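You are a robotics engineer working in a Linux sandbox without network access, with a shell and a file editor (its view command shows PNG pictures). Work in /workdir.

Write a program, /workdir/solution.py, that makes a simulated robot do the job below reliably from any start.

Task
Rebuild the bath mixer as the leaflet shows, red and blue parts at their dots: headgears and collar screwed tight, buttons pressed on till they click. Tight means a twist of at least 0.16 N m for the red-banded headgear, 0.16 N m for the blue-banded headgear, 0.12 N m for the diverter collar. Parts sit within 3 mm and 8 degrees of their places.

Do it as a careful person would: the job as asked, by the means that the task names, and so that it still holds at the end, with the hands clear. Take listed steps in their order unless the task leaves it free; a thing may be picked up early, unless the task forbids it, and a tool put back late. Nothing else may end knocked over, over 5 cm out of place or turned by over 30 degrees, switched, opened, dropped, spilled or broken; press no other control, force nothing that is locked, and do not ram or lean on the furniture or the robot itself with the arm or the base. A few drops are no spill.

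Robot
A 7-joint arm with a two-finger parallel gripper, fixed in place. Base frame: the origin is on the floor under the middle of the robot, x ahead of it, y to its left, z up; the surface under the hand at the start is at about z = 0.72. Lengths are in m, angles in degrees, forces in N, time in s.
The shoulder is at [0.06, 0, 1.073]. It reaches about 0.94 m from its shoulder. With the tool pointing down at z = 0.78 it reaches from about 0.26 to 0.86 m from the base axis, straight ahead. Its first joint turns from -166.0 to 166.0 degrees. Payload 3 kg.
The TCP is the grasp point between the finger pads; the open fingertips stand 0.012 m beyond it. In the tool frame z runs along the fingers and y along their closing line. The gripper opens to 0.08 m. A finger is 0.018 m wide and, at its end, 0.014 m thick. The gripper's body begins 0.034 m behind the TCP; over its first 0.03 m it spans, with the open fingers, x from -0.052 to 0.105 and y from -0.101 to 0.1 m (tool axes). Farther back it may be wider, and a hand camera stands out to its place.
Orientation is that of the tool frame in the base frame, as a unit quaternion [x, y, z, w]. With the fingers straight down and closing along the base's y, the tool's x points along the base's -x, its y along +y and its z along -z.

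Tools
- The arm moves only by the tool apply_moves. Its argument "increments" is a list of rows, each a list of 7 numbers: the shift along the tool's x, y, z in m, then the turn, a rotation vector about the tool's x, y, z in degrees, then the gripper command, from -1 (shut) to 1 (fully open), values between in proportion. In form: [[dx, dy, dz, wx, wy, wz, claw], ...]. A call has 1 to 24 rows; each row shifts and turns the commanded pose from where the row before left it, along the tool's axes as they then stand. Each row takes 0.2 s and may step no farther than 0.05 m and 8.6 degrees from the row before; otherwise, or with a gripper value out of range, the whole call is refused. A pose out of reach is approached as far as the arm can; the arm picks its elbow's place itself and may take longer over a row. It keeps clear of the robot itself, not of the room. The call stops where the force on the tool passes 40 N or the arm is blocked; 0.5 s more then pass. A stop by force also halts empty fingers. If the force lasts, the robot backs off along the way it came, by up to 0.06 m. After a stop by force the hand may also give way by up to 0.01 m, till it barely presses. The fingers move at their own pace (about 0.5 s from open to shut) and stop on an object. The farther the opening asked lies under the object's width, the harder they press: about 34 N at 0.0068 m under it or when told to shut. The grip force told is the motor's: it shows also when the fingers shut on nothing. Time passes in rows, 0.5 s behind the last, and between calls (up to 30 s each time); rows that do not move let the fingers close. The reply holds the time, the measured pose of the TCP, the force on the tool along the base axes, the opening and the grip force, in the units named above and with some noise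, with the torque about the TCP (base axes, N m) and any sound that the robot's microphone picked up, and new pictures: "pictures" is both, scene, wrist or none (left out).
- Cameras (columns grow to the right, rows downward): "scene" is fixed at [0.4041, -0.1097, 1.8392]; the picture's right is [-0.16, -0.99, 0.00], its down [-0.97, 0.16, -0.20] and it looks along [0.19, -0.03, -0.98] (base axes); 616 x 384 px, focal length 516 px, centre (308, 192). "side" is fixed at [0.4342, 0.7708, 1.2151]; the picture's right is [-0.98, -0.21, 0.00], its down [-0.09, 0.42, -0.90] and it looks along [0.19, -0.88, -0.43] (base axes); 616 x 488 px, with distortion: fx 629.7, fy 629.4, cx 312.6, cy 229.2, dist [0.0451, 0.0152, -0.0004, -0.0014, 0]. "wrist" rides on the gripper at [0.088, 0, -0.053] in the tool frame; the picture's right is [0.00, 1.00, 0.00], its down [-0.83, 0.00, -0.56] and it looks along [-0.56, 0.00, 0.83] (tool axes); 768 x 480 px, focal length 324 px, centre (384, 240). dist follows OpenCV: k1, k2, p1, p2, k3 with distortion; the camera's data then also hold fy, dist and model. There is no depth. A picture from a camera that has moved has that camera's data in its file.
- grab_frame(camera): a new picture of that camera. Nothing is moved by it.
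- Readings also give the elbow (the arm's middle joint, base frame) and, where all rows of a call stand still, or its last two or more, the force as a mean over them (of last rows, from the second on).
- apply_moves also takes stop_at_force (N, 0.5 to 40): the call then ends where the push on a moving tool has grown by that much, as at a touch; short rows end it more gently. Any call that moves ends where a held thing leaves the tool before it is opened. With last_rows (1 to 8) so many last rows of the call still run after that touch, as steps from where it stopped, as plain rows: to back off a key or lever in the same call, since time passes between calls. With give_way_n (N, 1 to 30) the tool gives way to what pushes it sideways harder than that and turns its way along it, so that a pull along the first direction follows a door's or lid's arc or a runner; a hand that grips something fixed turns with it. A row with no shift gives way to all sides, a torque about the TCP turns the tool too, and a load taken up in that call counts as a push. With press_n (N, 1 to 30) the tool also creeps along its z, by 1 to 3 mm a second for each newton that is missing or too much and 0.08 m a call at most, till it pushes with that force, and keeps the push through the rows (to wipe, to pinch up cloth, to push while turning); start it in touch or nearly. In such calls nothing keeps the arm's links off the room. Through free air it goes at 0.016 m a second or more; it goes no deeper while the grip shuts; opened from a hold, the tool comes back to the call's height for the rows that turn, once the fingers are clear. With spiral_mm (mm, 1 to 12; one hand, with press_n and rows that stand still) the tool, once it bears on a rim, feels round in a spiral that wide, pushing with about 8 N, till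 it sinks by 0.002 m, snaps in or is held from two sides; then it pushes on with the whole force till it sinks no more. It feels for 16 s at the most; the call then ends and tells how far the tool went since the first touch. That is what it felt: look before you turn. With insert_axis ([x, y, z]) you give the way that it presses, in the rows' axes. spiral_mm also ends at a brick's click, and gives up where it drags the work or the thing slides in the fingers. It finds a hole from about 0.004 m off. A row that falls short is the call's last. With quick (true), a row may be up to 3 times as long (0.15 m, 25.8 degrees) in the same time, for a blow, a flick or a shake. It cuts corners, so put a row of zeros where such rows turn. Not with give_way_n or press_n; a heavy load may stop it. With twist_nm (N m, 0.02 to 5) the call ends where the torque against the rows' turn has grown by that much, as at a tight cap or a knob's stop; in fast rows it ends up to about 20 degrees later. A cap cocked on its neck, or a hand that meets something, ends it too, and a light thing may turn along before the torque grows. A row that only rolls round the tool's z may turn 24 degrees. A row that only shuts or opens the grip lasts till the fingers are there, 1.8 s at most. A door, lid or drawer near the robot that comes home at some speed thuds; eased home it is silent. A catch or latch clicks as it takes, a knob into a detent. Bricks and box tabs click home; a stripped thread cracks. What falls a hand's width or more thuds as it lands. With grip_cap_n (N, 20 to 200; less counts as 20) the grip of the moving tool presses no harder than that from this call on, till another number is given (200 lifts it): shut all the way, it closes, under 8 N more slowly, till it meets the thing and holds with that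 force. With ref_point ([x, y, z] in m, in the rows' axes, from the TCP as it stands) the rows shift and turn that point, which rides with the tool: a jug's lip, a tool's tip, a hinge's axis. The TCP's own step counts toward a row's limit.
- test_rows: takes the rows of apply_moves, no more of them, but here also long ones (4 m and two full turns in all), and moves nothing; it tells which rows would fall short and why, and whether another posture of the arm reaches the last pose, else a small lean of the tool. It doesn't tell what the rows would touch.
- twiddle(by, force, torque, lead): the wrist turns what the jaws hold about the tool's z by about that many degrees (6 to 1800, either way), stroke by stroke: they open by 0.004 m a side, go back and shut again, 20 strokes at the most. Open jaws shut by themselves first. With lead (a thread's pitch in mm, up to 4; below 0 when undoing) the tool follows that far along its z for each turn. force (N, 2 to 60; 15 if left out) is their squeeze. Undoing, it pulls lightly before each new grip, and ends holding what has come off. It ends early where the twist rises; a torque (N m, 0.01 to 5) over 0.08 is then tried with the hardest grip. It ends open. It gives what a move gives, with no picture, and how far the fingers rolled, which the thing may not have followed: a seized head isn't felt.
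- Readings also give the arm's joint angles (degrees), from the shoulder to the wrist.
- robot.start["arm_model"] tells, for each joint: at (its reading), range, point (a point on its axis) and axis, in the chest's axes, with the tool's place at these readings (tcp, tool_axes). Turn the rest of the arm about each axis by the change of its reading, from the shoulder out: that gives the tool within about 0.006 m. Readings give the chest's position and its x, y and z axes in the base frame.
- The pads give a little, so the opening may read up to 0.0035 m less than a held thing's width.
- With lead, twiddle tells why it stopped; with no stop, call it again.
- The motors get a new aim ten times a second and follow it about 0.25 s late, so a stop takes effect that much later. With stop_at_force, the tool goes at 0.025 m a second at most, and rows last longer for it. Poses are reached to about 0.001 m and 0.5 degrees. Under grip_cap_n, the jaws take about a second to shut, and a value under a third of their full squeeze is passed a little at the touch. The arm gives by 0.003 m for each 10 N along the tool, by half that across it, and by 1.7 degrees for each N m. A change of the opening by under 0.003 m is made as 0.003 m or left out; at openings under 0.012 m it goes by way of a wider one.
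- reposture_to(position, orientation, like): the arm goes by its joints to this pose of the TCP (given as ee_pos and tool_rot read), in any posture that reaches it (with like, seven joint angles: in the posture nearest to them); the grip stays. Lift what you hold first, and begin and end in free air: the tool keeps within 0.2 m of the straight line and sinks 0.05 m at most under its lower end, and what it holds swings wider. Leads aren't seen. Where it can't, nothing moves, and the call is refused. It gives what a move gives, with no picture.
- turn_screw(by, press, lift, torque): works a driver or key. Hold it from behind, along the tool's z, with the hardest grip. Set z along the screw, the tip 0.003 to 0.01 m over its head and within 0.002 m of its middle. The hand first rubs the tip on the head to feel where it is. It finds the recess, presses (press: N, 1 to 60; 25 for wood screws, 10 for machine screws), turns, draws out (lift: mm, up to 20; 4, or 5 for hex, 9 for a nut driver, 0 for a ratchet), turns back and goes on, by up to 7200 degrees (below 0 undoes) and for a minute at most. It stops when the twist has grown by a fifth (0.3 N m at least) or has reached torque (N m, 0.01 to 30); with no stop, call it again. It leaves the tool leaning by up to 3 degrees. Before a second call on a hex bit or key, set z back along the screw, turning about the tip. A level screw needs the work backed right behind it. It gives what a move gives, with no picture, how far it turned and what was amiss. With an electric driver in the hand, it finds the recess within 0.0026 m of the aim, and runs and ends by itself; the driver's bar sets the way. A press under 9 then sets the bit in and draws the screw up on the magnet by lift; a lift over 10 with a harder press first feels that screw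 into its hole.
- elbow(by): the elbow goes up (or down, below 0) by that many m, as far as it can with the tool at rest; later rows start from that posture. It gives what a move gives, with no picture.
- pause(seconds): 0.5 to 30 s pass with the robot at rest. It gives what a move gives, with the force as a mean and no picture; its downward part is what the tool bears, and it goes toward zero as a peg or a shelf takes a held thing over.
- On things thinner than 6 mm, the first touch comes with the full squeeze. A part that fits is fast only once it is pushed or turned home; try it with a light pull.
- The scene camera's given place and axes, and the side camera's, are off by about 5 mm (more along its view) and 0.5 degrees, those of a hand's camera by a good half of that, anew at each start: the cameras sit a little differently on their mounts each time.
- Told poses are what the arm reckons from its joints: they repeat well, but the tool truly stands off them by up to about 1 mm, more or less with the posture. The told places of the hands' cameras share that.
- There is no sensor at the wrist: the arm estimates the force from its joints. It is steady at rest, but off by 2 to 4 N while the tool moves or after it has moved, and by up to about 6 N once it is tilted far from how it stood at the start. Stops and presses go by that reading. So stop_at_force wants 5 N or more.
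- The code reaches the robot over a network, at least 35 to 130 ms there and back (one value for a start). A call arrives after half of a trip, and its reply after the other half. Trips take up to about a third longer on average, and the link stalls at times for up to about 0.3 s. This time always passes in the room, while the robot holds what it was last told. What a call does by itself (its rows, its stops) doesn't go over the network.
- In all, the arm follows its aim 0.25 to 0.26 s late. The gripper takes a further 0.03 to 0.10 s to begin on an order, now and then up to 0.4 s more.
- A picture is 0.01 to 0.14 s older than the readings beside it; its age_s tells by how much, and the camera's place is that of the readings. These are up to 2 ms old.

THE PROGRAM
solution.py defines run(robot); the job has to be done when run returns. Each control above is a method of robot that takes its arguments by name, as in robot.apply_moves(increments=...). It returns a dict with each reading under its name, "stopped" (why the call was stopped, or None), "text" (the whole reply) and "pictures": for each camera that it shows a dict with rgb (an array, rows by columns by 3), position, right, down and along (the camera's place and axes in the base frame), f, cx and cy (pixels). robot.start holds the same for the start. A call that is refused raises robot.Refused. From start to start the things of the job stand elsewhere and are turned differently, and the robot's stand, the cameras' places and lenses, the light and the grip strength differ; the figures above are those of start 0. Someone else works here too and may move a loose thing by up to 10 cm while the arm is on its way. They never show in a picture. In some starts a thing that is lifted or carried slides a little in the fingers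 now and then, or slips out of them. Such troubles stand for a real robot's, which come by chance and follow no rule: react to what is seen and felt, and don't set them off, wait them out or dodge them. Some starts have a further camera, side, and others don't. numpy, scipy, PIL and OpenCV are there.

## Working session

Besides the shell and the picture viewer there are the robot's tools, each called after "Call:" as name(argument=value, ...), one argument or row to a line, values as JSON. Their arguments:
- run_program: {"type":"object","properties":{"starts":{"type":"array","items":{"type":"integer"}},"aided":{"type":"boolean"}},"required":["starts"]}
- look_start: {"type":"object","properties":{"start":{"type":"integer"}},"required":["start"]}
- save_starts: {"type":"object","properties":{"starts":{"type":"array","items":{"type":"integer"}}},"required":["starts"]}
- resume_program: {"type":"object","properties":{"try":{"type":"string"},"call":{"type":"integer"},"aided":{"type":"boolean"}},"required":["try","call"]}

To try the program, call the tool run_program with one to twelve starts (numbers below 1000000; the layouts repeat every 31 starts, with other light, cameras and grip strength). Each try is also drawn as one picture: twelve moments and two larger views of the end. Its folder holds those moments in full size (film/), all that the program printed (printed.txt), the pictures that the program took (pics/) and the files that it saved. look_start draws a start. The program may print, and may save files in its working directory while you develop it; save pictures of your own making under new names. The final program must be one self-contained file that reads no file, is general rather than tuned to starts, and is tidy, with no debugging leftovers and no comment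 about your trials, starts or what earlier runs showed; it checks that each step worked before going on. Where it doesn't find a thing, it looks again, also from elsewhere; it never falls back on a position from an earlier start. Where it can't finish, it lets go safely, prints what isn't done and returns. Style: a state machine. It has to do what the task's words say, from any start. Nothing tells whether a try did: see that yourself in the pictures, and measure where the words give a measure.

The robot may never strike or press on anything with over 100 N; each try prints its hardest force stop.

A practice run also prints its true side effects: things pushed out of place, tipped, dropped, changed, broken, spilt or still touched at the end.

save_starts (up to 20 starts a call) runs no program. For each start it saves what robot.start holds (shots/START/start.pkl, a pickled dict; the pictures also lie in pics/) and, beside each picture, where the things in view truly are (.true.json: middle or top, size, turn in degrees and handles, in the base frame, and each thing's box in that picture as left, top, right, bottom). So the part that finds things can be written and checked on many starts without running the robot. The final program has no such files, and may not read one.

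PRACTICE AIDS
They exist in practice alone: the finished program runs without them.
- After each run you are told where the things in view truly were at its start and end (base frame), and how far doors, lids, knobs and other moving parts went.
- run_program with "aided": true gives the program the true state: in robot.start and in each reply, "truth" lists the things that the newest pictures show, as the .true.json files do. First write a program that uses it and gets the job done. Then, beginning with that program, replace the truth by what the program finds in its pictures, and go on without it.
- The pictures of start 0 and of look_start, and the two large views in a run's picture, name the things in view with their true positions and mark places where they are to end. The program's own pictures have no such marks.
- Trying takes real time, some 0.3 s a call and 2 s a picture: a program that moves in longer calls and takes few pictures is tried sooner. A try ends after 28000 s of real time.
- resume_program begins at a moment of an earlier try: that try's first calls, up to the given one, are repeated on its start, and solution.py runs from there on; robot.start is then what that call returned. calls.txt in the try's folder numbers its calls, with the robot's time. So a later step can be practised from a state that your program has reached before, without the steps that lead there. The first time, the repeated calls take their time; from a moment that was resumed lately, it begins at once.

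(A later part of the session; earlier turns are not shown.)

```bash
cd /workdir && cat src/d_things.py src/e_find.py
```

```text
# ---------------------------------------------------------------- the mixer and its parts

TAP_PITCH = 0.09
THREAD = 0.0044
FLANGE = 0.075
HEXAGON = 0.016
DOT_PLACES = {"red": np.array([-0.047, TAP_PITCH, 0.0302]), "blue": np.array([-0.047, -TAP_PITCH, 0.0302])}
DOT = Lathe((0, 0), (8.8, 0, "o"), (0, 0.1))
TAP = Lathe((0, 30), (22.4, 30), (22.4, 74.4, "o"), (12.8, 74.4), (12.8, 79.4, "o"), (10.5, 79.4, "o"), (10.5, 68),
            (0, 68))
NECK = Lathe((0, 30), (12.5, 30), (12.5, 91.7, "o"), (8.8, 91.7, "o"), (8.8, 70), (0, 70))
BODY = Model(NECK, *[(TAP, Pose(np.array([0, side * TAP_PITCH, 0]))) for side in (1, -1)],
             *[(DOT, Pose(place)) for place in DOT_PLACES.values()])

BOARD = Box((-65, -135, 0), (45, 135, 29))
PIPES = [Box((-13, -66, 45), (13, 66, 72)), Box((-106, -11, 45), (-14, 11, 76))]
TRAY_WALLS = [Box((side * 107, -120, 0), (side * 110, 120, 16)) for side in (1, -1)]
TRAY_WALLS += [Box((-110, side * 117, 0), (110, side * 120, 16)) for side in (1, -1)]
LEAFLET = [Box((155, -200, 60), (156, 200, 240)), Box((140, -200, 0), (300, 200, 8))]
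TRAY_SIZE = np.array([0.22, 0.24])
TRAY_FLOOR = 0.004
TRAY_RIM = 0.016
RING_POST = 0.012

PISTON = Lathe((0, 0), (8, 0.8, "o|", "brass"), (8, 18.8, "o"), (6.5, 20), (5.5, 20, "|"), (5.5, 34),
               (6, 34, "o|", "grey"), (6, 44, "", "grey"), (4, 46, "o", "grey"), (0, 46))
COLLAR = Lathe((12.5, 0, "o"), (16, 0, "o|"), (16, 10), (15.8, 11.6, "o"), (14, 14, "o", "grey"), (6.4, 14, "o"),
               (6.4, 11), (12.5, 11))
JUMPER = Lathe((0, 0), (9.1, 0.2, "o"), (9.1, 3), (9.5, 3.1, "o|"), (9.5, 6, "o"), (8.2, 7, "", "brass"),
               (4.7, 7, "|", "brass"), (4.8, 25.8, "o"), (3.9, 27, "o", "brass"), (0, 27))
RING = Lathe((13.3, 0, "o"), (17.5, 0, "o|", "orange"), (17.6, 4.5, "o", "orange"), (13.2, 4.5, "o"))
SHROUD = Lathe((19.3, 0, "o"), (22.1, 0, "o|"), (22, 18, "|"), (20, 25, "|"), (16, 31), (11.9, 33.9, "o|"),
               (12, 37, "o", "grey"), (4.9, 37, "o"), (4.9, 33), (19.3, 18))
HUB = Lathe((4.9, 0), (11, 1, "o|"), (10.9, 15, "o"), (10, 15.9, "o", "grey"), (5.8, 16, "o"), (4.9, 14.8, "o"))
SPOKE = Lathe((0, 10), (4, 10, "|"), (3.2, 19, "|"), (5, 24, "|"), (5, 28), (3, 29.5), (0, 29.5))
HANDLE = Model(HUB, *[(SPOKE, Pose(0.008 * UP, turned("z", angle) * turned("y", 90))) for angle in (0, 90, 180, 270)])


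def headgear(colour):
    return Lathe((0, 3), (5.2, 3), (5.2, 0, "o"), (10, 0, "o"), (10, 4), (16.4, 4.7, "o|"), (16.4, 6, "", "brass"),
                 (12.5, 6, "", "brass"), (12.5, 20), (9, 20, "o|", colour), (9.1, 30.1, "o"), (8, 31, "", colour),
                 (4.3, 31, "o|", "brass"), (4.5, 58.5, "o"), (3.3, 59.8, "o"), (0, 60))


def button(colour):
    return Lathe((0, 8), (4.5, 8, "", "dark"), (4.5, 0, "o"), (10.2, 0.2, "o|", colour), (10, 10.2, "o", colour),
                 (8, 11.5, "", colour), (3.5, 11.8, "", "bright"), (0, 12))


FINGERTIPS = 0.012


def finger_boxes(opening):
    """The two fingers in the tool's axes; they flare outwards above their pads."""
    inner = opening / 2 / MM
    steps = [(9.5, 0.5, 14.5, 12, -8), (11, 3, 22, -8, -20), (12, 8, 30, -20, -34)]
    return [Box((-x, side * (inner + near), low), (x, side * (inner + far), high))
            for x, near, far, low, high in steps for side in (1, -1)]


HAND = [Box((-21, -102, -34), (21, 102, -60)), Box((-32, -104, -60), (32, 104, -110)),
        Box((-53, -20, -47), (-30, 20, -92)), Box((68, -20, -44), (120, 20, -92)),
        Box((-50, -50, -100), (50, 50, -250))]


@dataclass(eq=False)
class Part:
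    """A part of the mixer. Its heights on the body are those of its foot over the table."""
    kind: str
    model: Model
    side: int           # where it goes: 1 the hot tap, 0 the middle, -1 the cold tap
    tray: int           # the side of the tray that it comes in
    paint: str          # the paint by which it is spotted
    paint_at: float     # that paint's height over the foot
    tips: float         # the fingertips' height over the foot when it is carried
    width: float        # the opening of that grip
    entered: float      # under this height it is past every edge that it can catch on
    depth: float        # where lowering it ends at the latest
    seat: float         # where it sits in the end
    twist: float = 0.0  # the twist that counts as tight, in N m
    pose: Pose = None   # where it was last seen
    strayed: bool = False
    fitted: bool = False

    @property
    def name(self):
        return {1: "hot ", 0: "diverter ", -1: "cold "}[self.side] + self.kind

    @property
    def lathe(self):
        return self.model.pieces[0][0]

    @property
    def girth(self):
        return 2 * self.lathe.radius

    @property
    def leans(self):
        """The leans of its axis at which it rests on a flat floor. A ring or a handle is the same upside down."""
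        return {"piston": (0, 95), "collar": (0, 90, 180), "jumper": (0, 103), "headgear": (0, 103),
                "shroud": (0, 90, 130, 180), "button": (0, 90, 180)}.get(self.kind, (0,))

    @property
    def period(self):
        """The step between the turns about its axis at which it can be gripped and fitted."""
        return 90 if self.kind == "handle" else 10

    @property
    def in_hand(self):
        """Its pose in the tool's axes when it is gripped from above; a handle is taken between its spokes."""
        return Pose((self.tips + FINGERTIPS) * UP, turned("y", 180) * turned("z", 45 if self.kind == "handle" else 0))

    def comes_to_rest(self, lean):
        """The lean that it takes when it is let go at this one; None if that is not sure."""
        if lean < np.degrees(np.arctan2(self.lathe.radius, 0.6 * self.lathe.height)):
            return 0
        return next((rest for rest in self.leans if abs(lean - rest) < 12), None)


def leaflet_parts():
    """The parts in the order of the leaflet. Their sizes, in millimetres, run from paint_at to seat as in Part."""
    def part(kind, shape, side, tray, paint, *sizes, twist=0.0):
        model = shape if isinstance(shape, Model) else Model(shape)
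        return Part(kind, model, side, tray, paint, *(size * MM for size in sizes), twist)

    taps = ((1, "red"), (-1, "blue"))
    return [part("piston", PISTON, 0, 1, "grey", 42, 21.5, 11.5, 89.9, 72.5, 70),
            part("collar", COLLAR, 0, -1, "grey", 14, 2.5, 31, 89.5, 84, 82, twist=0.12),
            *[part("jumper", JUMPER, side, side, "brass", 12, 15, 9, 75, 66, 68) for side, _ in taps],
            *[part("ring", RING, side, side, "orange", 4, -0.5, 34.3, 78, 74.7, 74.7) for side, _ in taps],
            *[part("headgear", headgear(colour), side, side, colour, 27, 22, 17, 84, 77.5, 76, twist=0.16)
              for side, colour in taps],
            *[part("shroud", SHROUD, side, side, "grey", 37, 9, 43, 87.5, 82.7, 75) for side, _ in taps],
            *[part("handle", HANDLE, side, side, "grey", 16, 2.5, 31.3, 118, 109.5, 112) for side, _ in taps],
            *[part("button", button(colour), side, side, colour, 9, 2.5, 19.5, 132, 127, 129) for side, colour in taps]]


# ---------------------------------------------------------------- finding the body

def dots_in(picture, colour, level):
    """The middles of the patches of this colour that have a dot's size and roundness at that level."""
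    outlines, _ = cv2.findContours(picture.paints[colour], cv2.RETR_EXTERNAL, cv2.CHAIN_APPROX_NONE)
    for outline in outlines:
        if len(outline) >= 12:
            flat = (picture.on_level(outline[:, 0], level)[:, :2] / MM).astype(np.float32)
            moments = cv2.moments(flat)
            radius = np.sqrt(moments["m00"] / np.pi)
            if 6.5 < radius < 11.5 and cv2.minEnclosingCircle(flat)[1] < 1.25 * radius:
                yield np.array([moments["m10"] / moments["m00"] * MM, moments["m01"] / moments["m00"] * MM, level])


def body_candidates(picture):
    """The poses of the body that the pairs of a red and a blue dot in the picture suggest."""
    level = TABLE + DOT_PLACES["red"][2]
    for red in dots_in(picture, "red", level):
        for blue in dots_in(picture, "blue", level):
            if abs(gap(red, blue) - 2 * TAP_PITCH) < 0.009:
                turn = turned("z", bearing(red - blue) - 90)
                yield Pose((red + blue) / 2 - turn.apply((DOT_PLACES["red"] + DOT_PLACES["blue"]) / 2), turn)


def calibrate(pictures, body):
    """Finds the camera's mount error and the body's pose from pictures taken all round the body."""
    sightings = []
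    for picture in pictures:
        for colour, own in DOT_PLACES.items():
            dot = body.apply(own)
            sightings += [(picture, own, picture.project(seen)) for seen in dots_in(picture, colour, dot[2])
                          if gap(seen, dot) < 0.025]

    def posed(x):
        for picture in pictures:
            picture.set_mount(x[:6] * MOUNT_DOUBT)
        return Pose(body.place + x[6:9] * [0.02, 0.02, 0.001], turned("z", 5 * x[9]) * body.turn)

    def errors(x):
        now = posed(x)
        return np.r_[np.ravel([picture.project(now.apply(own)) - pixel for picture, own, pixel in sightings]), x]

    x = least_squares(errors, np.zeros(10), loss="soft_l1").x
    mount, rough = x[:6] * MOUNT_DOUBT, posed(x)
    body = refine(pictures, BODY, rough.at(TABLE), [0.01, 0.01, MM, 0, 0, 3], reaches=FAR_REACHES, mount=mount)
    return mount, body


# ---------------------------------------------------------------- finding trays and parts

def trays_in(picture):
    """The green areas in the picture: their poses, and whether each shows a whole tray."""
    mask = cv2.morphologyEx(picture.paints["green"], cv2.MORPH_OPEN, np.ones((3, 3), np.uint8))
    for outline in cv2.findContours(mask, cv2.RETR_EXTERNAL, cv2.CHAIN_APPROX_SIMPLE)[0]:
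        flat = (picture.on_level(outline[:, 0], TABLE + TRAY_RIM)[:, :2] / MM).astype(np.float32)
        if len(flat) > 3 and 8e3 < cv2.contourArea(flat) < 8e4:
            middle, size, angle = cv2.minAreaRect(flat)
            place = at_height(np.array(middle) * MM, TABLE)
            yaw = bearing(place) + wrap(angle - bearing(place), 90)
            if size[0] != size[1]:
                yaw = bearing(place) + wrap(angle + 90 * (size[0] > size[1]) - bearing(place), 180)
            yield Pose(place, turned("z", yaw)), bool(np.abs(np.sort(size) * MM - TRAY_SIZE).max() < 0.008)


def spot(picture, part, level, turns, screens, radius):
    """The likeliest poses of the part within a radius of the hand, if it rests at that level in one of these turns."""
    tile, spread = 0.018, lattice([0.011, 0.011, 0], 1.5 * MM)
    rows, columns = np.nonzero(picture.paints[part.paint][::2, ::2])
    pixels = np.stack([columns, rows], 1) * 2
    floor = picture.on_level(pixels, level + MM)
    near = np.hypot(*(floor - picture.tool.place)[:, :2].T) < radius
    pixels = pixels[near][picture.sees(floor[near], screens)]
    found = []
    for turn in turns:
        mark = turn.apply(part.paint_at * UP)
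        points = picture.on_level(pixels, level - lowest(part, turn) + mark[2]) - mark
        cells, counts = np.unique(np.round(points[:, :2] / tile), axis=0, return_counts=True)
        cells = cells[counts >= 4]
        for block in np.unique(cells // 4, axis=0):
            places = np.array([at_height(cell * tile, points[0, 2]) for cell in cells[(cells // 4 == block).all(1)]])
            shifts = places[:, None] - places.mean(0) + spread
            start = Pose(places.mean(0), turn)
            scores = part.model.match(picture, start, shifts.reshape(-1, 3), broad=True)
            if scores is not None:
                found += [(row.max(), start.shifted(own[row.argmax()]))
                          for row, own in zip(scores.reshape(len(places), -1), shifts)]
    found = [hit for hit in distinct(found, part)[:8] if part.model.in_sight(picture, hit[1], screens) > 0.6]
    return distinct([sharpen([picture], part, pose, screens) for _, pose in found[:4]], part)


def sharpen(pictures, part, pose, screens=()):
    """The best match close to a rough pose; a handle or a lying part is also turned a little."""
    middle = middle_of(part, pose)
    hits = []
    for angle in (0, -3, 3, -6, 6) if part.kind == "handle" or 30 < pose.lean < 150 else (0,):
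        turn = turned("z", angle)
        start = Pose(middle + turn.apply(pose.place - middle), turn * pose.turn)
        hits.append(best_shift(pictures, part.model, start, lattice([0.002, 0.002, 0], 0.5 * MM), screens))
    return max(hits, key=first)


def pin_down(pictures, part, pose, screens):
    """The score and the exact pose of an upright part near a rough pose, from pictures of several sides."""
    _, pose = best_shift(pictures, part.model, pose, lattice([0.009, 0.009, 0.009], 1.5 * MM), screens, broad=True)
    _, pose = sharpen(pictures, part, pose, screens)
    pose = refine(pictures, part.model, pose, [2 * MM, 2 * MM, 2 * MM, 0, 0, 3 * (part.kind == "handle")], screens)
    return part.model.score(pictures, pose, screens), pose


def any_way_up(pictures, part, middle, screens):
    """The score and the exact pose of a part that may lean or lie in any way about a rough middle."""
    def about(turn, middle):
        return Pose(middle - turn.apply(part.lathe.height / 2 * UP), turn)

    def nudged(pose, step):
        twists = [Rotation.identity()] + [turned(axis, side * step) for side in (1, -1)
                                          for axis in ("xyz" if part.kind == "handle" else "xy")]
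        starts = [about(pose.turn * twist, middle_of(part, pose)) for twist in twists]
        shifts = lattice([0.0015] * 3, 0.75 * MM)
        return max((best_shift(pictures, part.model, start, shifts, screens, step > 3) for start in starts), key=first)

    def best_of(leans, count):
        shifts = lattice([0.012, 0.012, 0.008], 2 * MM)
        return sorted((best_shift(pictures, part.model, about(turn, middle), shifts, screens, broad=True)
                       for turn in turns_at(part, leans)), key=first)[-count:]

    def likelihood(fit):
        return fit[0] + 0.05 * (fit[1].lean < 6) + 0.05 * any(abs(fit[1].lean - lean) < 6 for lean in part.leans)

    hits = [hit for lean in part.leans for hit in best_of([lean], 3)]
    fits = [pin_down(pictures, part, pose, screens) for _, pose in hits]
    for _, pose in sorted(hits, key=first)[-2:] + best_of(range(15, 180 if len(part.leans) > 1 else 46, 15), 4):
        for step in (6, 6, 4, 3, 2):
            _, pose = nudged(pose, step)
        doubt = [MM, MM, MM, 3, 3, 3 * (part.kind == "handle")]
        pose = refine(pictures, part.model, pose, doubt, screens, axes=pose.turn)
        fits.append((part.model.score(pictures, pose, screens), pose))
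    return max(fits, key=likelihood)


def on_stack(pictures, part, seat, screens):
    """The score and the pose of a part that sits in its seat or is caught above it."""
    shifts = lattice([0.0015, 0.0015, 0.0135], 1.5 * MM)
    _, pose = best_shift(pictures, part.model, seat.shifted(0.013 * UP), shifts, screens, broad=True)
    score, pose = max((pin_down(pictures, part, start, screens) for start in (seat, pose)), key=first)
    if score < 0.4 or pose.place[2] > seat.place[2] + 0.002:
        return any_way_up(pictures, part, middle_of(part, pose), screens)
    return score, pose


def gripped(picture, part, held, screens):
    """The pose, in the tool's axes, of a part that the fingers have just centred between them."""
    held = Pose(held.place * [part.kind != "handle", 0, 1], held.turn)
    tool = picture.tool
    pose = refine([picture], part.model, tool.times(held), [0, 0.5 * MM, MM, 0, 0, 2], screens, axes=tool.turn)
    held = tool.inverse().times(pose)
    return Pose(held.place * [1, 0, 1], held.turn)


def watch(picture, part, held):
    """The score and the pose, in the tool's axes, of a carried part that may have slid down in the fingers."""
    tool = picture.tool
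    slides = np.arange(min(part.in_hand.place[2] - held.place[2], 0) - MM, 0.015, 0.25 * MM)
    scores = [part.model.match(picture, tool.times(held), np.outer(slides, tool.axis) + aside * tool.matrix[:, 1])
              for aside in (0, 0.5 * MM, -0.5 * MM)]
    if scores[0] is None:
        return -1.0, held
    scores = np.max(scores, 0)
    best = np.argmax(scores + 0.06 * (np.abs(slides) < 0.6 * MM))
    if abs(slides[best]) < 0.6 * MM:
        return scores[best], held
    pose = tool.times(held.shifted(slides[best] * UP))
    pose = refine([picture], part.model, pose, [0.1 * MM, 0.1 * MM, 2 * MM, 0, 4, 0], axes=tool.turn)
    return max(scores[best], part.model.score([picture], pose)), tool.inverse().times(pose)


def turns_at(part, leans):
    """The turns that give the part one of these leans, in steps of 15 degrees."""
    for lean in leans:
        for yaw in np.linspace(0, 360, max(1, round(24 * np.sin(np.radians(lean)))), endpoint=False):
            for spin in range(0, 90 if part.kind == "handle" else 1, 15):
                yield turned("z", yaw) * turned("y", lean) * turned("z", spin - yaw)


def survey(picture, parts, screens=()):
    """Looks for parts that stand in a tray. The plainest come first, and no two are seen in the same spot."""
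    order = ["headgear", "ring", "piston", "collar", "shroud", "handle", "jumper", "button"]
    screens, found = list(screens), {}
    for part in sorted(parts, key=lambda part: order.index(part.kind)):
        level = TABLE + (RING_POST if part.kind == "ring" else TRAY_FLOOR)
        placed = [(other, poses[0]) for other, poses in found.items() if poses]
        found[part] = [pose for score, pose in spot(picture, part, level, turns_at(part, [0]), screens, 0.3)
                       if score > 0.28 and not any(overlap(part, pose, *other) for other in placed)]
        if found[part]:
            screens += part.model.placed(found[part][0])
    return found


def overlap(part, pose, other, other_pose):
    return gap(middle_of(part, pose), middle_of(other, other_pose)) < 0.8 * (part.lathe.radius + other.lathe.radius)


def lowest(part, turn):
    """The height of the part's lowest point over its foot's middle, when it is turned so."""
    upright = turn.apply(UP)[2]
    return float((part.lathe.section @ [-np.sqrt(max(1 - upright ** 2, 0)), upright]).min())


def middle_of(part, pose):
    return pose.apply(part.lathe.height / 2 * UP)


def distinct(hits, part):
    """The hits from the best down, one for each spot."""
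    kept = []
    for score, pose in sorted(hits, key=lambda hit: -hit[0])[:60]:
        if all(gap(middle_of(part, pose), middle_of(part, other)) > 0.012 for _, other in kept):
            kept.append((score, pose))
    return kept
```

```bash
cd /workdir && cat src/f_arm.py; cat build.sh; ls dev; cat dev/harness.py 2>/dev/null | head -120
```

```text
# ---------------------------------------------------------------- the arm

SHOULDER = np.array([0.06, 0.0, 0.0])
REACH = 0.785
WIDE = 0.08
YAW_RANGE = (-105, 190)


class Dropped(Exception):
    """The held part has left the fingers."""


class Blocked(Exception):
    """A move through what should be free air was stopped."""


def pointing_down(place, yaw, tilt=0):
    """The tool with its fingers down. At yaw 0 they close along y, and the camera is on the robot's side.

    A tilt is about the closing line; above 0 it raises the camera.
    """
    return Pose(place, turned("z", yaw) * turned("y", 180 + tilt))


def azimuth(place):
    return bearing(place - SHOULDER)


def wrist_angle(tool):
    """The tool's yaw from the outward direction, counted the way that the wrist winds."""
    middle = sum(YAW_RANGE) / 2
    return middle + wrap(tool.yaw - azimuth(tool.place) - middle)


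def within_reach(place):
    return at_height(SHOULDER + heading(azimuth(place)) * min(gap(place, SHOULDER), REACH), place[2])


def path(start, goal, stride):
    """Poses on the straight way to the goal."""
    swing = wrist_angle(goal) + azimuth(goal.place) - wrist_angle(start) - azimuth(start.place)
    rest = (start.turn.inv() * turned("z", -swing) * goal.turn).as_rotvec()
    way = goal.place - start.place
    count = int(max(np.linalg.norm(way) / stride, (abs(swing) + np.degrees(np.linalg.norm(rest))) / 8)) + 1
    return [Pose(start.place + share * way,
                 turned("z", share * swing) * start.turn * Rotation.from_rotvec(share * rest))
            for share in np.arange(1, count + 1) / count]


class Arm:
    """Moves the tool to poses in the base frame, and keeps track of the commanded pose."""

    def __init__(self, robot):
        self.robot = robot
        self.reply = robot.start
        self.aim = self.tool
        self.opening = WIDE
        self.held = None            # the pose of a carried part, in the tool's axes
        self.mount = np.zeros(6)    # how far the camera sits off its told place
        self.clicked = False

    @property
    def tool(self):
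        return tool_pose(self.reply)

    @property
    def width(self):
        return self.reply["width"]

    def follow(self, poses, **options):
        """Steps through the poses; tells whether it came to the last without a stop."""
        for begin in range(0, len(poses), 24):
            rows, aim = [], self.aim
            for pose in poses[begin:begin + 24]:
                step, aim = aim.inverse().times(pose), pose
                rows.append([*step.place, *step.turn.as_rotvec(degrees=True), 2 * self.opening / WIDE - 1])
            self.reply = self.robot.apply_moves(increments=np.round(rows, 7).tolist(), **options)
            self.clicked |= any(word in str(self.reply.get("heard")) for word in ("snap", "click"))
            self.aim = self.tool if self.reply["stopped"] else aim
            if self.held is not None and "left the tool" in str(self.reply["stopped"]):
                raise Dropped
            if self.reply["stopped"]:
                return False
        return True

    def resync(self):
        """Takes drift out of the commanded pose, a part at a time since the joints land in steps."""
        miss = self.aim.inverse().times(self.tool)
        self.aim = self.aim.times(Pose(0.4 * miss.place, Rotation.from_rotvec(0.4 * miss.turn.as_rotvec())))

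    def move(self, goal, stride=0.035):
        """Moves through free air."""
        if not self.follow(path(self.aim, goal, stride)):
            raise Blocked
        self.resync()

    def roll(self, angle):
        """Turns the tool about its own axis; anticlockwise, seen from above, for an angle above 0."""
        shares = np.linspace(0, 1, int(abs(angle) / 20) + 2)[1:]
        if not self.follow([self.aim.spun(-share * angle) for share in shares]):
            raise Blocked

    def settle(self, goal):
        """Brings the measured pose onto a goal that is close by."""
        for _ in range(3):
            miss = goal.inverse().times(self.tool)
            if np.abs(miss.place).max() < 0.4 * MM and np.degrees(miss.turn.magnitude()) < 0.4:
                return
            self.resync()
            if not self.follow(path(self.aim, goal, 0.002), stop_at_force=15):
                raise Blocked

    def feel(self, shift, stride=0.004, force=12):
        """Moves straight, and slowly at the end, till it touches something; tells whether it came all the way."""
        start, goal, way = self.aim, self.aim.shifted(shift), unit(shift)
        near = goal.shifted(-way * min(0.003, np.linalg.norm(shift)))
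        steps = path(start, near, stride) + path(near, goal, 0.8 * MM)
        if np.linalg.norm(shift) < 0.1 * MM or self.follow(steps, stop_at_force=force):
            return True
        self.aim = start.shifted(way * ((self.tool.place - start.place) @ way))
        return False

    def ease_off(self):
        """Ends a downward push."""
        self.follow([self.aim.at(max(self.aim.place[2], self.tool.place[2]))])

    def withdraw(self, shift):
        """Moves away from a touch, slowly at first."""
        near = self.aim.shifted(0.003 * unit(shift))
        if not self.follow(path(self.aim, near, 0.0016) + path(near, self.aim.shifted(shift), 0.008)):
            raise Blocked

    def rise(self, z):
        if self.aim.place[2] < z - MM:
            self.move(self.aim.at(z), 0.02)

    def grip(self, opening):
        self.opening = min(opening, WIDE)
        self.follow([self.aim] * 2)

    def look(self):
        self.follow([self.aim], pictures="wrist")
        return Picture(self.reply, self.mount)


# ---------------------------------------------------------------- what stands on the table

class Bench:
    """Where the body, the trays and the parts were last seen."""

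    def __init__(self):
        self.body = None
        self.trays = {}
        self.homes = {}
        self.parts = leaflet_parts()

    @property
    def fitted(self):
        return [part for part in self.parts if part.fitted]

    @property
    def top(self):
        """The height of the tallest thing."""
        return TABLE + max([NECK.height] + [part.seat + part.lathe.height for part in self.fitted])

    def seat(self, part):
        return self.body.times(Pose([0, part.side * TAP_PITCH, part.seat]))

    def stack(self, side):
        """One model of a tap or the neck with the parts that are on it, about the foot of its axis."""
        return Model(TAP if side else NECK, *[piece for part in self.fitted if part.side == side
                                              for piece in part.model.placed(Pose(part.seat * UP))])

    def mixer(self):
        """One model of the body with all the parts that are on it."""
        return Model(*BODY.pieces, *[piece for part in self.fitted
                                     for piece in part.model.placed(Pose([0, part.side * TAP_PITCH, part.seat]))])

    def tray(self, side):
        """The tray's pose; till it has been seen, the place beside the board where it is sought."""
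        return self.trays.get(side) or self.body.times(Pose([-0.04, side * 0.29, 0]))

    def parts_in(self, side):
        return [part for part in self.loose() if self.tray_under(middle_of(part, part.pose)) == side]

    def shift_tray(self, side, shift):
        for part in self.parts_in(side):
            part.pose = part.pose.shifted(shift)
        self.trays[side] = self.trays[side].shifted(shift)

    def tray_under(self, place):
        for side, tray in self.trays.items():
            if np.all(np.abs(tray.undo(place)[:2]) < TRAY_SIZE / 2):
                return side
        return None

    def floor(self, place):
        if BOARD.distance(self.body.undo(at_height(place, TABLE + MM))) < 0:
            return TABLE + BOARD.high[2]
        return TABLE + (0 if self.tray_under(place) is None else TRAY_FLOOR)

    def taken(self, part, pose):
        """Whether another loose part is known to stand there."""
        return any(overlap(part, pose, other, other.pose) for other in self.loose([part]))

    def loose(self, but=()):
        return [part for part in self.parts if part.pose is not None and not part.fitted and part not in but]

    def solids(self, but=()):
        """The mixer, the loose parts and the leaflet behind the cold tray, each piece with its pose."""
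        if self.body is None:
            return []
        return [*self.mixer().placed(self.body), *[(box, self.body) for box in (BOARD, *PIPES)],
                *[piece for part in self.loose(but) for piece in part.model.placed(part.pose)],
                *[(box, self.homes.get(-1) or self.tray(-1)) for box in LEAFLET]]

    def screens(self, place, but=()):
        """The solids that may hide something at that place."""
        return [(solid, pose) for solid, pose in self.solids(but)
                if isinstance(solid, Box) or gap(pose.place, place) < 0.1]

    def walls(self):
        return [(wall, tray) for wall in TRAY_WALLS for tray in self.trays.values()]

    def obstacles(self, place, but=()):
        """Points on everything that the hand could meet at that place."""
        cloud = points_on(self.solids(but) + self.walls())
        return cloud[np.hypot(*(cloud - place)[:, :2].T) < 0.17]

    def bare_spot(self, part):
        """The place on the table in front of the board where the hand has most room to tilt."""
        def room(place):
            cloud, tcp = self.obstacles(place, [part]), place + 0.015 * UP
            return min(clearance(pointing_down(tcp, azimuth(place) + 90, tilt), HAND, cloud) for tilt in (STEEP, -25))

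        spots = [self.body.apply([x, y, 0]) for x in (-0.21, -0.23, -0.25) for y in (0, 0.05, -0.05)]
        return max(spots, key=lambda place: min(room(place), 0.02))


# ---------------------------------------------------------------- choosing poses for the hand

PLAY = 0.008
STEEP = 55
Grip = namedtuple("Grip", "tool width opening cost")


def clearance(tool, boxes, cloud):
    local = tool.undo(cloud)
    return min(box.distance(local).min(initial=1.0) for box in boxes)


def underside(tool, boxes):
    return min(tool.apply(box.corners)[:, 2].min() for box in boxes)


def merit(tool, boxes, cloud, wrist=0.0):
    """How good a pose is: by the room that it leaves, by its reach, and by the wrist's nearness to that angle."""
    if not YAW_RANGE[0] <= wrist_angle(tool) <= YAW_RANGE[1]:
        return -1.0
    room, overreach = clearance(tool, boxes, cloud), gap(tool.apply(-0.21 * UP), SHOULDER) - REACH
    return min(room, 0.008) + 2 * min(room - 0.003, 0) - max(overreach, 0) - 2e-5 * abs(wrist_angle(tool) - wrist)


def tool_poses(part, pose, held):
    """The poses of the tool that hold the part so at that pose, all round its axis."""
    return [pose.spun(angle).times(held.inverse()) for angle in range(0, 360, part.period)]


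def holds(part):
    """The ways to take the part as it rests: the tool's pose, the width between the fingers and a cost.

    A part that has fallen over is taken from above to be moved, and from aslant where it can then be stood up.
    """
    pose = part.pose
    if pose.lean < 45:
        for aside in (0,) if part.kind == "handle" else (0, 0.003, -0.003):
            for tool in tool_poses(part, pose, part.in_hand.shifted([aside, 0, 0])):
                yield tool, part.width, 2 * abs(aside)
    if pose.lean > 8:
        yield from snatches(part)
    if pose.lean > 60 and part.kind != "handle":
        waist = pose.apply(min(part.tips + 0.006, part.lathe.height - 0.002) * UP)
        sideways = azimuth(waist) + 90
        top = sideways if pose.lean > 165 else bearing(pose.axis)
        for turn in (0, 180):
            yield pointing_down(waist + 0.006 * UP, top + turn), part.width, 0.015
        if abs(wrap(top - sideways)) < 30 and gap(waist, SHOULDER) < 0.6:
            yield pointing_down(waist, top, STEEP).times(Pose(-0.006 * UP)), part.width, 0


def snatches(part):
    """Holds from all sides that reach past the part's widest place; they serve to fetch it out of a tight spot."""
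    cloud, middle = part.model.cloud(part.pose), middle_of(part, part.pose)
    for yaw, tilt, aside, short in product(range(0, 360, 15), (0, 25, -25), (0, 0.008, -0.008), (0.003, 0.006, 0.009)):
        tool = pointing_down(middle, yaw, tilt).times(Pose([aside, 0, -short]))
        x, y, z = tool.undo(cloud).T
        between, deeper = (y[(np.abs(x) < 0.009) & (z < FINGERTIPS + depth)] for depth in (-0.002, 0.003))
        if len(between) > 50 and np.ptp(between) > np.ptp(deeper) - 0.5 * MM and z.min() > -0.03:
            centred = tool.times(Pose([0, (between.max() + between.min()) / 2, 0]))
            width = np.ptp(between)
            yield centred, width, 0.015 + 0.3 * width + 0.5 * (abs(aside) + short) + 1e-4 * abs(tilt)


def grips(part, floor):
    """The holds with a wide and with a narrow opening, each raised till the hand clears the floor."""
    for (tool, width, cost), play in product(holds(part), (PLAY, PLAY / 2)):
        opening = min(width + 2 * play, WIDE)
        lift = max(floor + 1.2 * MM - underside(tool, HAND + finger_boxes(opening)), 0)
        yield Grip(tool.shifted(lift * UP), width, opening, cost + lift + 0.006 * (play < PLAY))


def straddles(grip, walls):
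    """Whether a wall runs between the fingers, so that they would take it along with the part."""
    inner = grip.opening / 2 / MM
    return clearance(grip.tool, [Box((-5, -inner, FINGERTIPS / MM + 1), (5, inner, -8))], walls) < 0


def placings(part, held, spot):
    """The poses of the tool that set the held part on the table at that spot, each with a cost.

    The more upright it comes to rest, the better; a part that is left lying should point sideways.
    """
    sideways = azimuth(spot) + 90
    turns = [(sideways, tilt) for tilt in range(-45, STEEP + 1, 2)]
    turns += [(sideways + turn, 0) for turn in (0, 90, -90, -180)]
    for yaw, tilt in turns:
        turn = pointing_down(spot, yaw, tilt).turn * held.turn
        pose = Pose(spot - lowest(part, turn) * UP, turn)
        tool, rest = pose.times(held.inverse()), part.comes_to_rest(pose.lean)
        sunk = spot[2] - min(underside(tool, HAND) - 0.004, underside(tool, finger_boxes(part.width)))
        if sunk < 0.002 or tilt == 0:
            astray = abs(wrap(bearing(pose.axis) - sideways)) if rest and rest < 180 else 0
            cost = 200 if rest is None else rest + 0.3 * abs(pose.lean - rest) + 0.1 * astray
            yield cost, tool.shifted(max(sunk, 0) * UP)
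#!/bin/bash
# ./build.sh            -> final program;  ./build.sh dev [hook.py] -> with the development harness
cd /workdir
if [ "$1" = dev ]; then cat src/*.py dev/z_dev.py $2 > solution.py; else cat src/*.py > solution.py; fi
python3 -m py_compile solution.py && rm -rf __pycache__ && wc -l solution.py
ba.py
ba2.py
base.py
base2.py
cal.py
col.py
col2.py
det.py
det2.py
ev_all.py
ev_any.py
ev_ghost.py
ev_search.py
ev_watch.py
ex1.py
ex2.py
ex3.py
ex4.py
ex5.py
ex6.py
ex7.py
falls.py
h_drop.py
h_inject.py
h_paths.py
h_piston.py
hand.py
inhand_pics.py
lay.py
lg.py
lib.py
lm.py
mont.py
parts.py
pm.py
pre.py
prof.py
sh.py
slides.py
sub.py
top.py
tr.py
truth.py
turns.py
v.py
vis0.py
watch.py
x_twist.py
z_dev.py
```

```bash
cd /workdir && cat dev/z_dev.py; cat dev/tr.py dev/v.py dev/lib.py dev/sub.py; cat src/b_picture.py; ls runs/036_start120/pics | tr '\n' ' ' | cut -c1-1500
```

```text
# ================================================================ development harness (not in the final program)
import pickle as _pickle, time as _time, traceback as _tb
np.set_printoptions(suppress=True, precision=1, linewidth=200)
_LOG, _OUT, _JOB = [], [], []
def _say(*a): _OUT.append(' '.join(str(x) for x in a))
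def _mm(v): return np.round(np.asarray(v) * 1000, 1)
def _wrap(owner, name, after):
    old = getattr(owner, name) if not isinstance(owner, dict) else owner[name]
    def new(*a, **k):
        r = old(*a, **k); after(r, *a, **k); return r
    if isinstance(owner, dict): owner[name] = new
    else: setattr(owner, name, new)
def _truth(key, near):
    c = [t for t in _JOB[0].truth if key in t['name']]
    return min(c, key=lambda t: gap(t['centre'], near)) if c else None
def _vs(part, pose):
    t = _truth(part.kind, pose.place)
    return '' if t is None else f"err {_mm(middle_of(part, pose) - t['centre'])} tilt {t['tilt']} yaw {t['yaw']}"
def _look(pic, arm):
    j = _JOB[0]; j.truth = arm.reply.get('truth', [])
    shot = arm.reply['pictures']['wrist']
    _LOG.append(dict(tag=f"{len(_LOG)}_{j.state}_{j.part.name if j.part else ''}", pic=dict(shot, rgb=cv2.imencode('.png', np.asarray(shot['rgb']))[1]), mount=arm.mount.copy(),
                     last={k: v for k, v in arm.reply.items() if k != 'pictures'}, held=None if j.arm.held is None else (j.arm.held.place, j.arm.held.turn.as_quat()),
                     body=None if j.bench.body is None else (j.bench.body.place, j.bench.body.yaw),
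                     trays={k: (t.place, t.yaw) for k, t in j.bench.trays.items()}, homes={k: (t.place, t.yaw) for k, t in j.bench.homes.items()},
                     parts=[(p.fitted, None if p.pose is None else (p.pose.place, p.pose.turn.as_quat())) for p in j.bench.parts]))
_wrap(Arm, 'look', _look)
def _follow(r, arm, poses, **k):
    l = arm.reply
    if l['stopped'] or l.get('heard'):
        j = _JOB[0]
        _say('    stop', str(l['stopped'])[8:42], l.get('heard') or '', 'F', l['wrist_force'], 'T', l['torque'][2], f'wrist {wrist_angle(arm.tool):.0f} w', _mm(arm.width), 'z', l['ee_pos'][2], '' if j.arm.held is None else f'foot {_mm(j.foot())}')
_wrap(Arm, 'follow', _follow)
_DEPTH = [0]
def _fit(name):
    old = globals()[name]
    def new(pics, part, *a):
        _DEPTH[0] += 1; r = old(pics, part, *a); _DEPTH[0] -= 1
        if not _DEPTH[0]: _say('    ' + name[:3], f'#{len(_LOG) - 1} {r[0]:.2f}', 'z', _mm(r[1].place[2] - TABLE), f'lean {r[1].lean:.1f} yaw {wrap(r[1].yaw - _JOB[0].bench.body.yaw, 90):.1f}', _vs(part, r[1]))
        return r
    globals()[name] = new
for _n in ('pin_down', 'any_way_up', 'on_stack'): _fit(_n)
_wrap(Job, 'best_grip', lambda r, j: _say('    grip', None if r is None else f'wrist {wrist_angle(r.tool):.0f} tilt {180 - r.tool.lean:.0f} open {r.opening * 1000:.0f} cost {r.cost * 1000:.1f} room {1000 * clearance(r.tool, HAND + finger_boxes(r.opening), j.bench.obstacles(r.tool.place, [j.part])):.1f}'))
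_wrap(globals(), 'watch', lambda r, pic, part, held: _say('    held', f'#{len(_LOG) - 1} {r[0]:.2f}', _mm(r[1].place), f'lean {180 - r[1].lean:.1f} w', _mm(_JOB[0].arm.width), _vs(part, pic.tool.times(r[1]))))
_wrap(Job, 'take_at', lambda r, j, *a, **k: _say('    take', f'wrist {wrist_angle(j.arm.tool):.0f} w', _mm(j.arm.width), 'F', j.arm.reply['wrist_force']))
_wrap(Arm, 'settle', lambda r, arm, goal: _SET.append(goal.place - arm.tool.place))
_SET = []
_step = Job.step
def _stepped(j, state):
    j.state = state.name
    _say(state.name, j.part.name if j.part else '', 't', j.arm.reply['time_s'])
    r = _step(j, state)
    j.trail.append(state.name)
    if state is State.PICK and j.arm.held is not None: _say('    gripped', _mm(j.arm.held.place), 'w', _mm(j.arm.width), 'g', j.arm.reply['grip_force'])
    if state in (State.SEARCH, State.SURVEY): _say('    leads', f'#{len(_LOG) - 1}', [_vs(j.part, p) + f' lean {p.lean:.0f}' for p in j.leads])
    if state is State.PUT_DOWN: _say('    down', f'tilt {180 - j.arm.tool.lean:.0f} lean {j.leads[0].lean:.0f}' if j.leads else '', j.arm.reply['text'].split('joint angles: ')[1].split(']')[0])
    if state is State.MEASURE_BODY: _say('    body', _mm(j.bench.body.place), round(j.bench.body.yaw, 1), 'mount', _mm(j.arm.mount))
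    if state in (State.CARRY, State.INSERT) and j.goal is not None: _say('    goal-seat', _mm(j.goal.place - j.bench.seat(j.part).place), 'F', j.arm.reply['wrist_force'])
    return r
Job.step = _stepped
import builtins as _b
def print(*a): _say('>>>', *a)
def run(robot):
    j = Job(robot); j.truth, j.state, j.trail = [], '', []; _JOB[:] = [j]; t0 = _time.time()
    try:
        _HOOK(j); j.run()
    except Exception:
        _say(_tb.format_exc()); _b.print(_tb.format_exc()[-900:])
    _say('settle rms', _mm(np.sqrt(np.mean(np.square(_SET), 0))) if _SET else '', '|', _OUT[-1][-200:])
    open('trace.txt', 'w').write('\n'.join(_OUT) + '\n'); _pickle.dump(_LOG, open('log.pkl', 'wb'))
    _b.print(_OUT[-1][-200:], f"t={j.arm.reply['time_s']} real={_time.time() - t0:.0f} cpu={_time.process_time():.0f}", ' '.join(f'{k}:{n}' for k, n in Counter(j.trail).items() if n != 14 and k not in ('FIND_BODY', 'NEXT_PART', 'PARK')))
def _HOOK(j): pass
_wrap(Job, 'twist_borne', lambda r, j: _say('    borne %.2f' % r))
# tr.py RUN PART [n]: the trace lines of one part
import sys,re
on=False; k=0
for l in open(f'/workdir/runs/{sys.argv[1]}/trace.txt'):
    m=re.match(r'([A-Z_]+) (.*) t ([\d.]+)',l)
    if m: on=sys.argv[2] in m.group(2) and m.group(1)!='NEXT_PART'
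    if on and 'goal-seat' not in l and 'take wrist' not in l:
        k+=1
        if k<=int((sys.argv[3:] or [40])[0]): print(l.rstrip().replace('the force on the tool','force')[:175])
# v.py RUN n n n ... [-f]: pictures of a harness log; zoomed on the TCP with the held model, or whole (-f)
from lib import *
L=newlog(sys.argv[1]); ims=[]; full='-f' in sys.argv
for n in [int(a) for a in sys.argv[2:] if a.isdigit()]:
    e=L[n]; v=npic(e)
    if full: im=np.ascontiguousarray(v.rgb[:,:,::-1]); cv2.putText(im,e['tag'],(4,470),0,.6,(0,255,255),1); ims.append(im); continue
    b=bench_of(e); p=part_of(e,b); pose=v.tool.times(P(e['held'])) if e['held'] else p.pose
    ims.append(zoom(v,middle_of(p,pose),0.04,out=380,pts=[] if '-n' in sys.argv else [(p.model.contour(v,pose,spacing=.002)[0],(255,0,255))],text=e['tag']))
cv2.imwrite('tmp/m1.png',mont(ims,2 if full else 4))
import glob, pickle, sys, os, fnmatch, time
sys.path.insert(0, '/workdir/dev')
from mont import mont
for _f in sorted(glob.glob('/workdir/src/*.py')): exec(compile(open(_f).read(), _f, 'exec'))
np.set_printoptions(suppress=True, precision=4, linewidth=200)
RUNS = sorted(os.path.basename(os.path.dirname(p)) for p in glob.glob('/workdir/runs/01[56]_*/log.pkl'))
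def log(run):
    return {e['tag']: e for e in pickle.load(open(f'/workdir/runs/{run}/log.pkl', 'rb'))}
def pic(e, mount=np.zeros(6)):
    return Picture(dict(e['last'], pictures={'wrist': e['pic']}), mount)
def true(e, key, near=None):
    c = [t for t in e['last']['truth'] if key in t['name']]
    near = e['last']['ee_pos'] if near is None else near
    return min(c, key=lambda t: gap(t['centre'], near)) if c else None
def zoom(v, centre, size=0.035, out=400, pts=(), text=''):
    centre = np.array(centre); uv = v.project(centre); h = size * v.focal / ((centre - v.eye) @ v.axes[:, 2]); k = out / 2 / h
    M = np.array([[-k, 0, out / 2 + k * uv[0]], [0, -k, out / 2 + k * uv[1]]])
    im = cv2.warpAffine(np.ascontiguousarray(v.rgb[:, :, ::-1]), M, (out, out), flags=cv2.INTER_CUBIC)
    for P, col in pts:
        if len(P):
            for x in v.project(P) @ M[:, :2].T + M[:, 2]: cv2.circle(im, tuple(int(round(t * 8)) for t in x), 9, col, -1, cv2.LINE_AA, 3)
    cv2.putText(im, text, (3, out - 6), 0, 0.5, (0, 255, 255), 1)
    return im
def newlog(run):
    L = pickle.load(open(f'/workdir/runs/{run}/log.pkl', 'rb'))
    for e in L: e['run'] = run
    return L
def npic(e):
    p = e['pic']
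    if p['rgb'].ndim < 3: p = dict(p, rgb=cv2.imdecode(p['rgb'], cv2.IMREAD_COLOR))
    return Picture(dict(e['last'], pictures={'wrist': p}), e['mount'])
def P(t): return Pose(t[0], Rotation.from_quat(t[1]) if np.size(t[1]) == 4 else turned('z', t[1]))
def bench_of(e):
    b = Bench(); b.body = P(e['body']); b.trays = {k: P(t) for k, t in e['trays'].items()}
    for p, (f, t) in zip(b.parts, e['parts']): p.fitted, p.pose = f, (None if t is None else P(t))
    return b
def part_of(e, b): return next(p for p in b.parts if e['tag'].endswith(p.name))
_bench_of=bench_of
def bench_of(e):
    b=_bench_of(e)
    if 'homes' in e: b.homes={k: P(t) for k, t in e['homes'].items()}
    elif -1 in b.trays: b.homes={-1: b.trays[-1].shifted(0.1*heading(b.trays[-1].yaw))}
    return b
def sub(f, a, b, n=1):
    f='/workdir/src/'+[x for x in __import__('os').listdir('/workdir/src') if x.startswith(f)][0]
    s=open(f).read(); assert s.count(a)>=1, (f,a); open(f,'w').write(s.replace(a,b) if n==0 else s.replace(a,b,n))
def between(f, a, b, new):
    """replace from the start of a up to (not including) b"""
    f='/workdir/src/'+[x for x in __import__('os').listdir('/workdir/src') if x.startswith(f)][0]
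    s=open(f).read(); i=s.index(a); j=s.index(b,i+1); open(f,'w').write(s[:i]+new+s[j:])


# ---------------------------------------------------------------- pictures

MOUNT_DOUBT = np.r_[[4 * MM] * 3, np.radians([0.4] * 3)]


class Picture:
    """A wrist picture with the camera and the hand as they stood."""

    def __init__(self, reply, mount):
        shot = reply["pictures"]["wrist"]
        self.rgb = np.asarray(shot["rgb"])
        self.focal = shot["f"]
        self.centre = np.array([shot["cx"], shot["cy"]]) - 0.5
        self.told_eye = np.array(shot["position"], float)
        self.told_axes = Rotation.from_matrix(np.stack([shot["right"], shot["down"], shot["along"]], 1)).as_matrix()
        self.tool = tool_pose(reply)
        self.fingers = [(box, self.tool) for box in finger_boxes(reply["width"])]
        self.set_mount(mount)

    def set_mount(self, mount):
        """Corrects the told camera by a shift and a small turn, both in its own axes."""
        self.eye = self.told_eye + self.told_axes @ mount[:3]
        self.axes = self.told_axes @ Rotation.from_rotvec(mount[3:6]).as_matrix()

    def project(self, points):
        q = (points - self.eye) @ self.axes
        return q[..., :2] / np.maximum(q[..., 2:], 1e-3) * self.focal + self.centre

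    def on_level(self, pixels, z):
        """Where the rays through the pixels meet the level z."""
        flat = (np.asarray(pixels, float) - self.centre) / self.focal
        rays = np.concatenate([flat, np.ones_like(flat[..., :1])], -1) @ self.axes.T
        return self.eye + rays * ((z - self.eye[2]) / np.minimum(rays[..., 2:], -1e-3))

    def sees(self, points, screens=()):
        """Which points are in the frame, and hidden neither by a finger nor by one of the screens."""
        pixels = self.project(points)
        seen = np.all((pixels > 4) & (pixels < np.array(self.rgb.shape[1::-1]) - 5), -1)
        for solid, pose in self.fingers + list(screens):
            if seen.any():
                seen[seen] = ~solid.hides(pose.undo(points[seen]), pose.undo(self.eye))
        return seen

    @cached_property
    def smooth(self):
        return cv2.GaussianBlur(self.rgb.astype(np.float32), (0, 0), 0.7)

    @cached_property
    def grain(self):
        """The direction of the edge at each pixel, as the cosine and sine of twice its normal's angle."""
        gx, gy = (cv2.Sobel(self.smooth, cv2.CV_32F, *order, scale=0.125) for order in ((1, 0), (0, 1)))
        xx, yy, xy = (gx * gx).sum(2), (gy * gy).sum(2), (gx * gy).sum(2)
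        return np.dstack([xx - yy, 2 * xy]) / (xx + yy + 40.0)[..., None]

    @cached_property
    def broad_grain(self):
        return cv2.GaussianBlur(self.grain, (0, 0), 1.8)

    @cached_property
    def paints(self):
        """A mask for each paint, told apart by the log ratios of red and of blue to green."""
        light = np.log(self.smooth + 6.0)
        red, blue = light[..., 0] - light[..., 1], light[..., 2] - light[..., 1]
        masks = {"red": (red > 0.45) & (red + blue > 0.35),
                 "blue": (red < -0.1) & (blue - red > 0.45),
                 "orange": (red > 0.33) & (blue < -0.36) & (red + blue < 0.35),
                 "brass": (red < 0.45) & (blue < -0.52),
                 "dark": light.max(2) < 4.65,
                 "bright": light.max(2) > 4.65,
                 "green": (red < -0.14) & (blue < -0.1) & (blue > -0.55),
                 "grey": (np.abs(red) < 0.14) & (np.abs(blue) < 0.18) & (light[..., 1] > 4.0)}
        return {name: mask.astype(np.uint8) for name, mask in masks.items()}

    @cached_property
    def glare(self):
        """A mask of the burnt-out patches with their haloes, where no paint can be told."""
        white = self.smooth.min(2)
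        burnt = (white > max(0.94 * np.percentile(white, 99.9), 195)).astype(np.uint8)
        return cv2.dilate(cv2.erode(burnt, np.ones((5, 5), np.uint8)), np.ones((31, 31), np.uint8))

    def edges_near(self, pixels, normals, reach):
        """The strongest edge along each normal: its offset in pixels and whether there is one."""
        steps = np.arange(-reach - 1, reach + 1.01, 0.5)
        line = (pixels[:, None] + normals[:, None] * steps[:, None]).astype(np.float32)
        profile = cv2.remap(self.smooth, line, None, cv2.INTER_CUBIC, borderMode=cv2.BORDER_REPLICATE)
        slope = np.linalg.norm(profile[:, 2:] - profile[:, :-2], axis=2)
        best, rows = np.argmax(slope[:, 1:-1], 1) + 1, np.arange(len(slope))
        before, peak, after = slope[rows, best - 1], slope[rows, best], slope[rows, best + 1]
        offset = steps[best + 1] + 0.25 * (before - after) / np.minimum(before - 2 * peak + after, -1e-6)
        return offset, (peak >= before) & (peak >= after) & (peak > 7)


def sample(image, pixels):
    flat = pixels.reshape(-1, pixels.shape[-2], 2).astype(np.float32)
    values = cv2.remap(image, flat, None, cv2.INTER_LINEAR, borderMode=cv2.BORDER_CONSTANT)
    return values.reshape(pixels.shape[:-1] + image.shape[2:])
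000_scene.json 000_scene.png 000_side.json 000_side.png 000_wrist.json 000_wrist.png 002_wrist.json 002_wrist.png 005_wrist.json 005_wrist.png 007_wrist.json 007_wrist.png 010_wrist.json 010_wrist.png 012_wrist.json 012_wrist.png 014_wrist.json 014_wrist.png 017_wrist.json 017_wrist.png 019_wrist.json 019_wrist.png 023_wrist.json 023_wrist.png 025_wrist.json 025_wrist.png 030_wrist.json 030_wrist.png 034_wrist.json 034_wrist.png 036_wrist.json 036_wrist.png 038_wrist.json 038_wrist.png 044_wrist.json 044_wrist.png 046_wrist.json 046_wrist.png 052_wrist.json 052_wrist.png 054_wrist.json 054_wrist.png 073_wrist.json 073_wrist.png 076_wrist.json 076_wrist.png 078_wrist.json 078_wrist.png 082_wrist.json 082_wrist.png 084_wrist.json 084_wrist.png 102_wrist.json 102_wrist.png 106_wrist.json 106_wrist.png 108_wrist.json 108_wrist.png 110_wrist.json 110_wrist.png 119_wrist.json 119_wrist.png 121_wrist.json 121_wrist.png 127_wrist.json 127_wrist.png 143_wrist.json 143_wrist.png 145_wrist.json 145_wrist.png 147_wrist.json 147_wrist.png 158_wrist.json 158_wrist.png 161_wrist.json 161_wrist.png 163_wrist.json 163_wrist.png 165_wrist.json 165_wrist.png 175_wrist.json 175_wrist.png 178_wrist.json 178_wrist.png 180_wrist.json 180_wrist.png 182_wrist.json 182_wrist.png 191_wrist.json 191_wrist.png 195_wrist.json 195_wrist.png 197_wrist.json 197_wrist.png 199_wrist.json 199_wrist.png 208_wrist.json 208_wrist.png 212_wrist.json 212_wrist.png 214_wrist.json 214_wrist.png 216_wrist.json 216_wris
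```

```bash
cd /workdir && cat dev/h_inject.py
```

```text
def _HOOK(j):
    rng = np.random.default_rng(int(abs(j.arm.reply['ee_pos'][0]) * 1e5) + int(j.arm.reply['pictures']['wrist']['rgb'].sum()) % 1000)
    doomed = {j.bench.parts[i] for i in rng.choice(14, 5, replace=False)}
    carry = j.carry
    def troubled():
        part, arm = j.part, j.arm
        if part not in doomed: return carry()
        doomed.discard(part); mode = rng.choice(['low', 'tilt', 'far'], p=[0.2, 0.45, 0.35])
        if mode == 'far':
            arm.rise(j.bench.top + 0.012 + j.hang(arm.aim))
            arm.move(arm.aim.shifted(at_height(j.bench.seat(part).place - arm.aim.place, 0) * rng.random() * 0.85))
        else:
            arm.move(arm.aim.shifted((0.02 + 0.03 * rng.random()) * UP))
            if mode == 'tilt': arm.move(arm.aim.times(Pose(ZERO, turned('y', rng.uniform(15, 30)))))
        arm.opening = arm.width + 0.005
        arm.follow([arm.aim.shifted(k * 0.004 * UP) for k in (1, 2, 3, 4)])
        _say('INJECT', part.name, mode)
        raise Dropped
    j.carry = troubled
```

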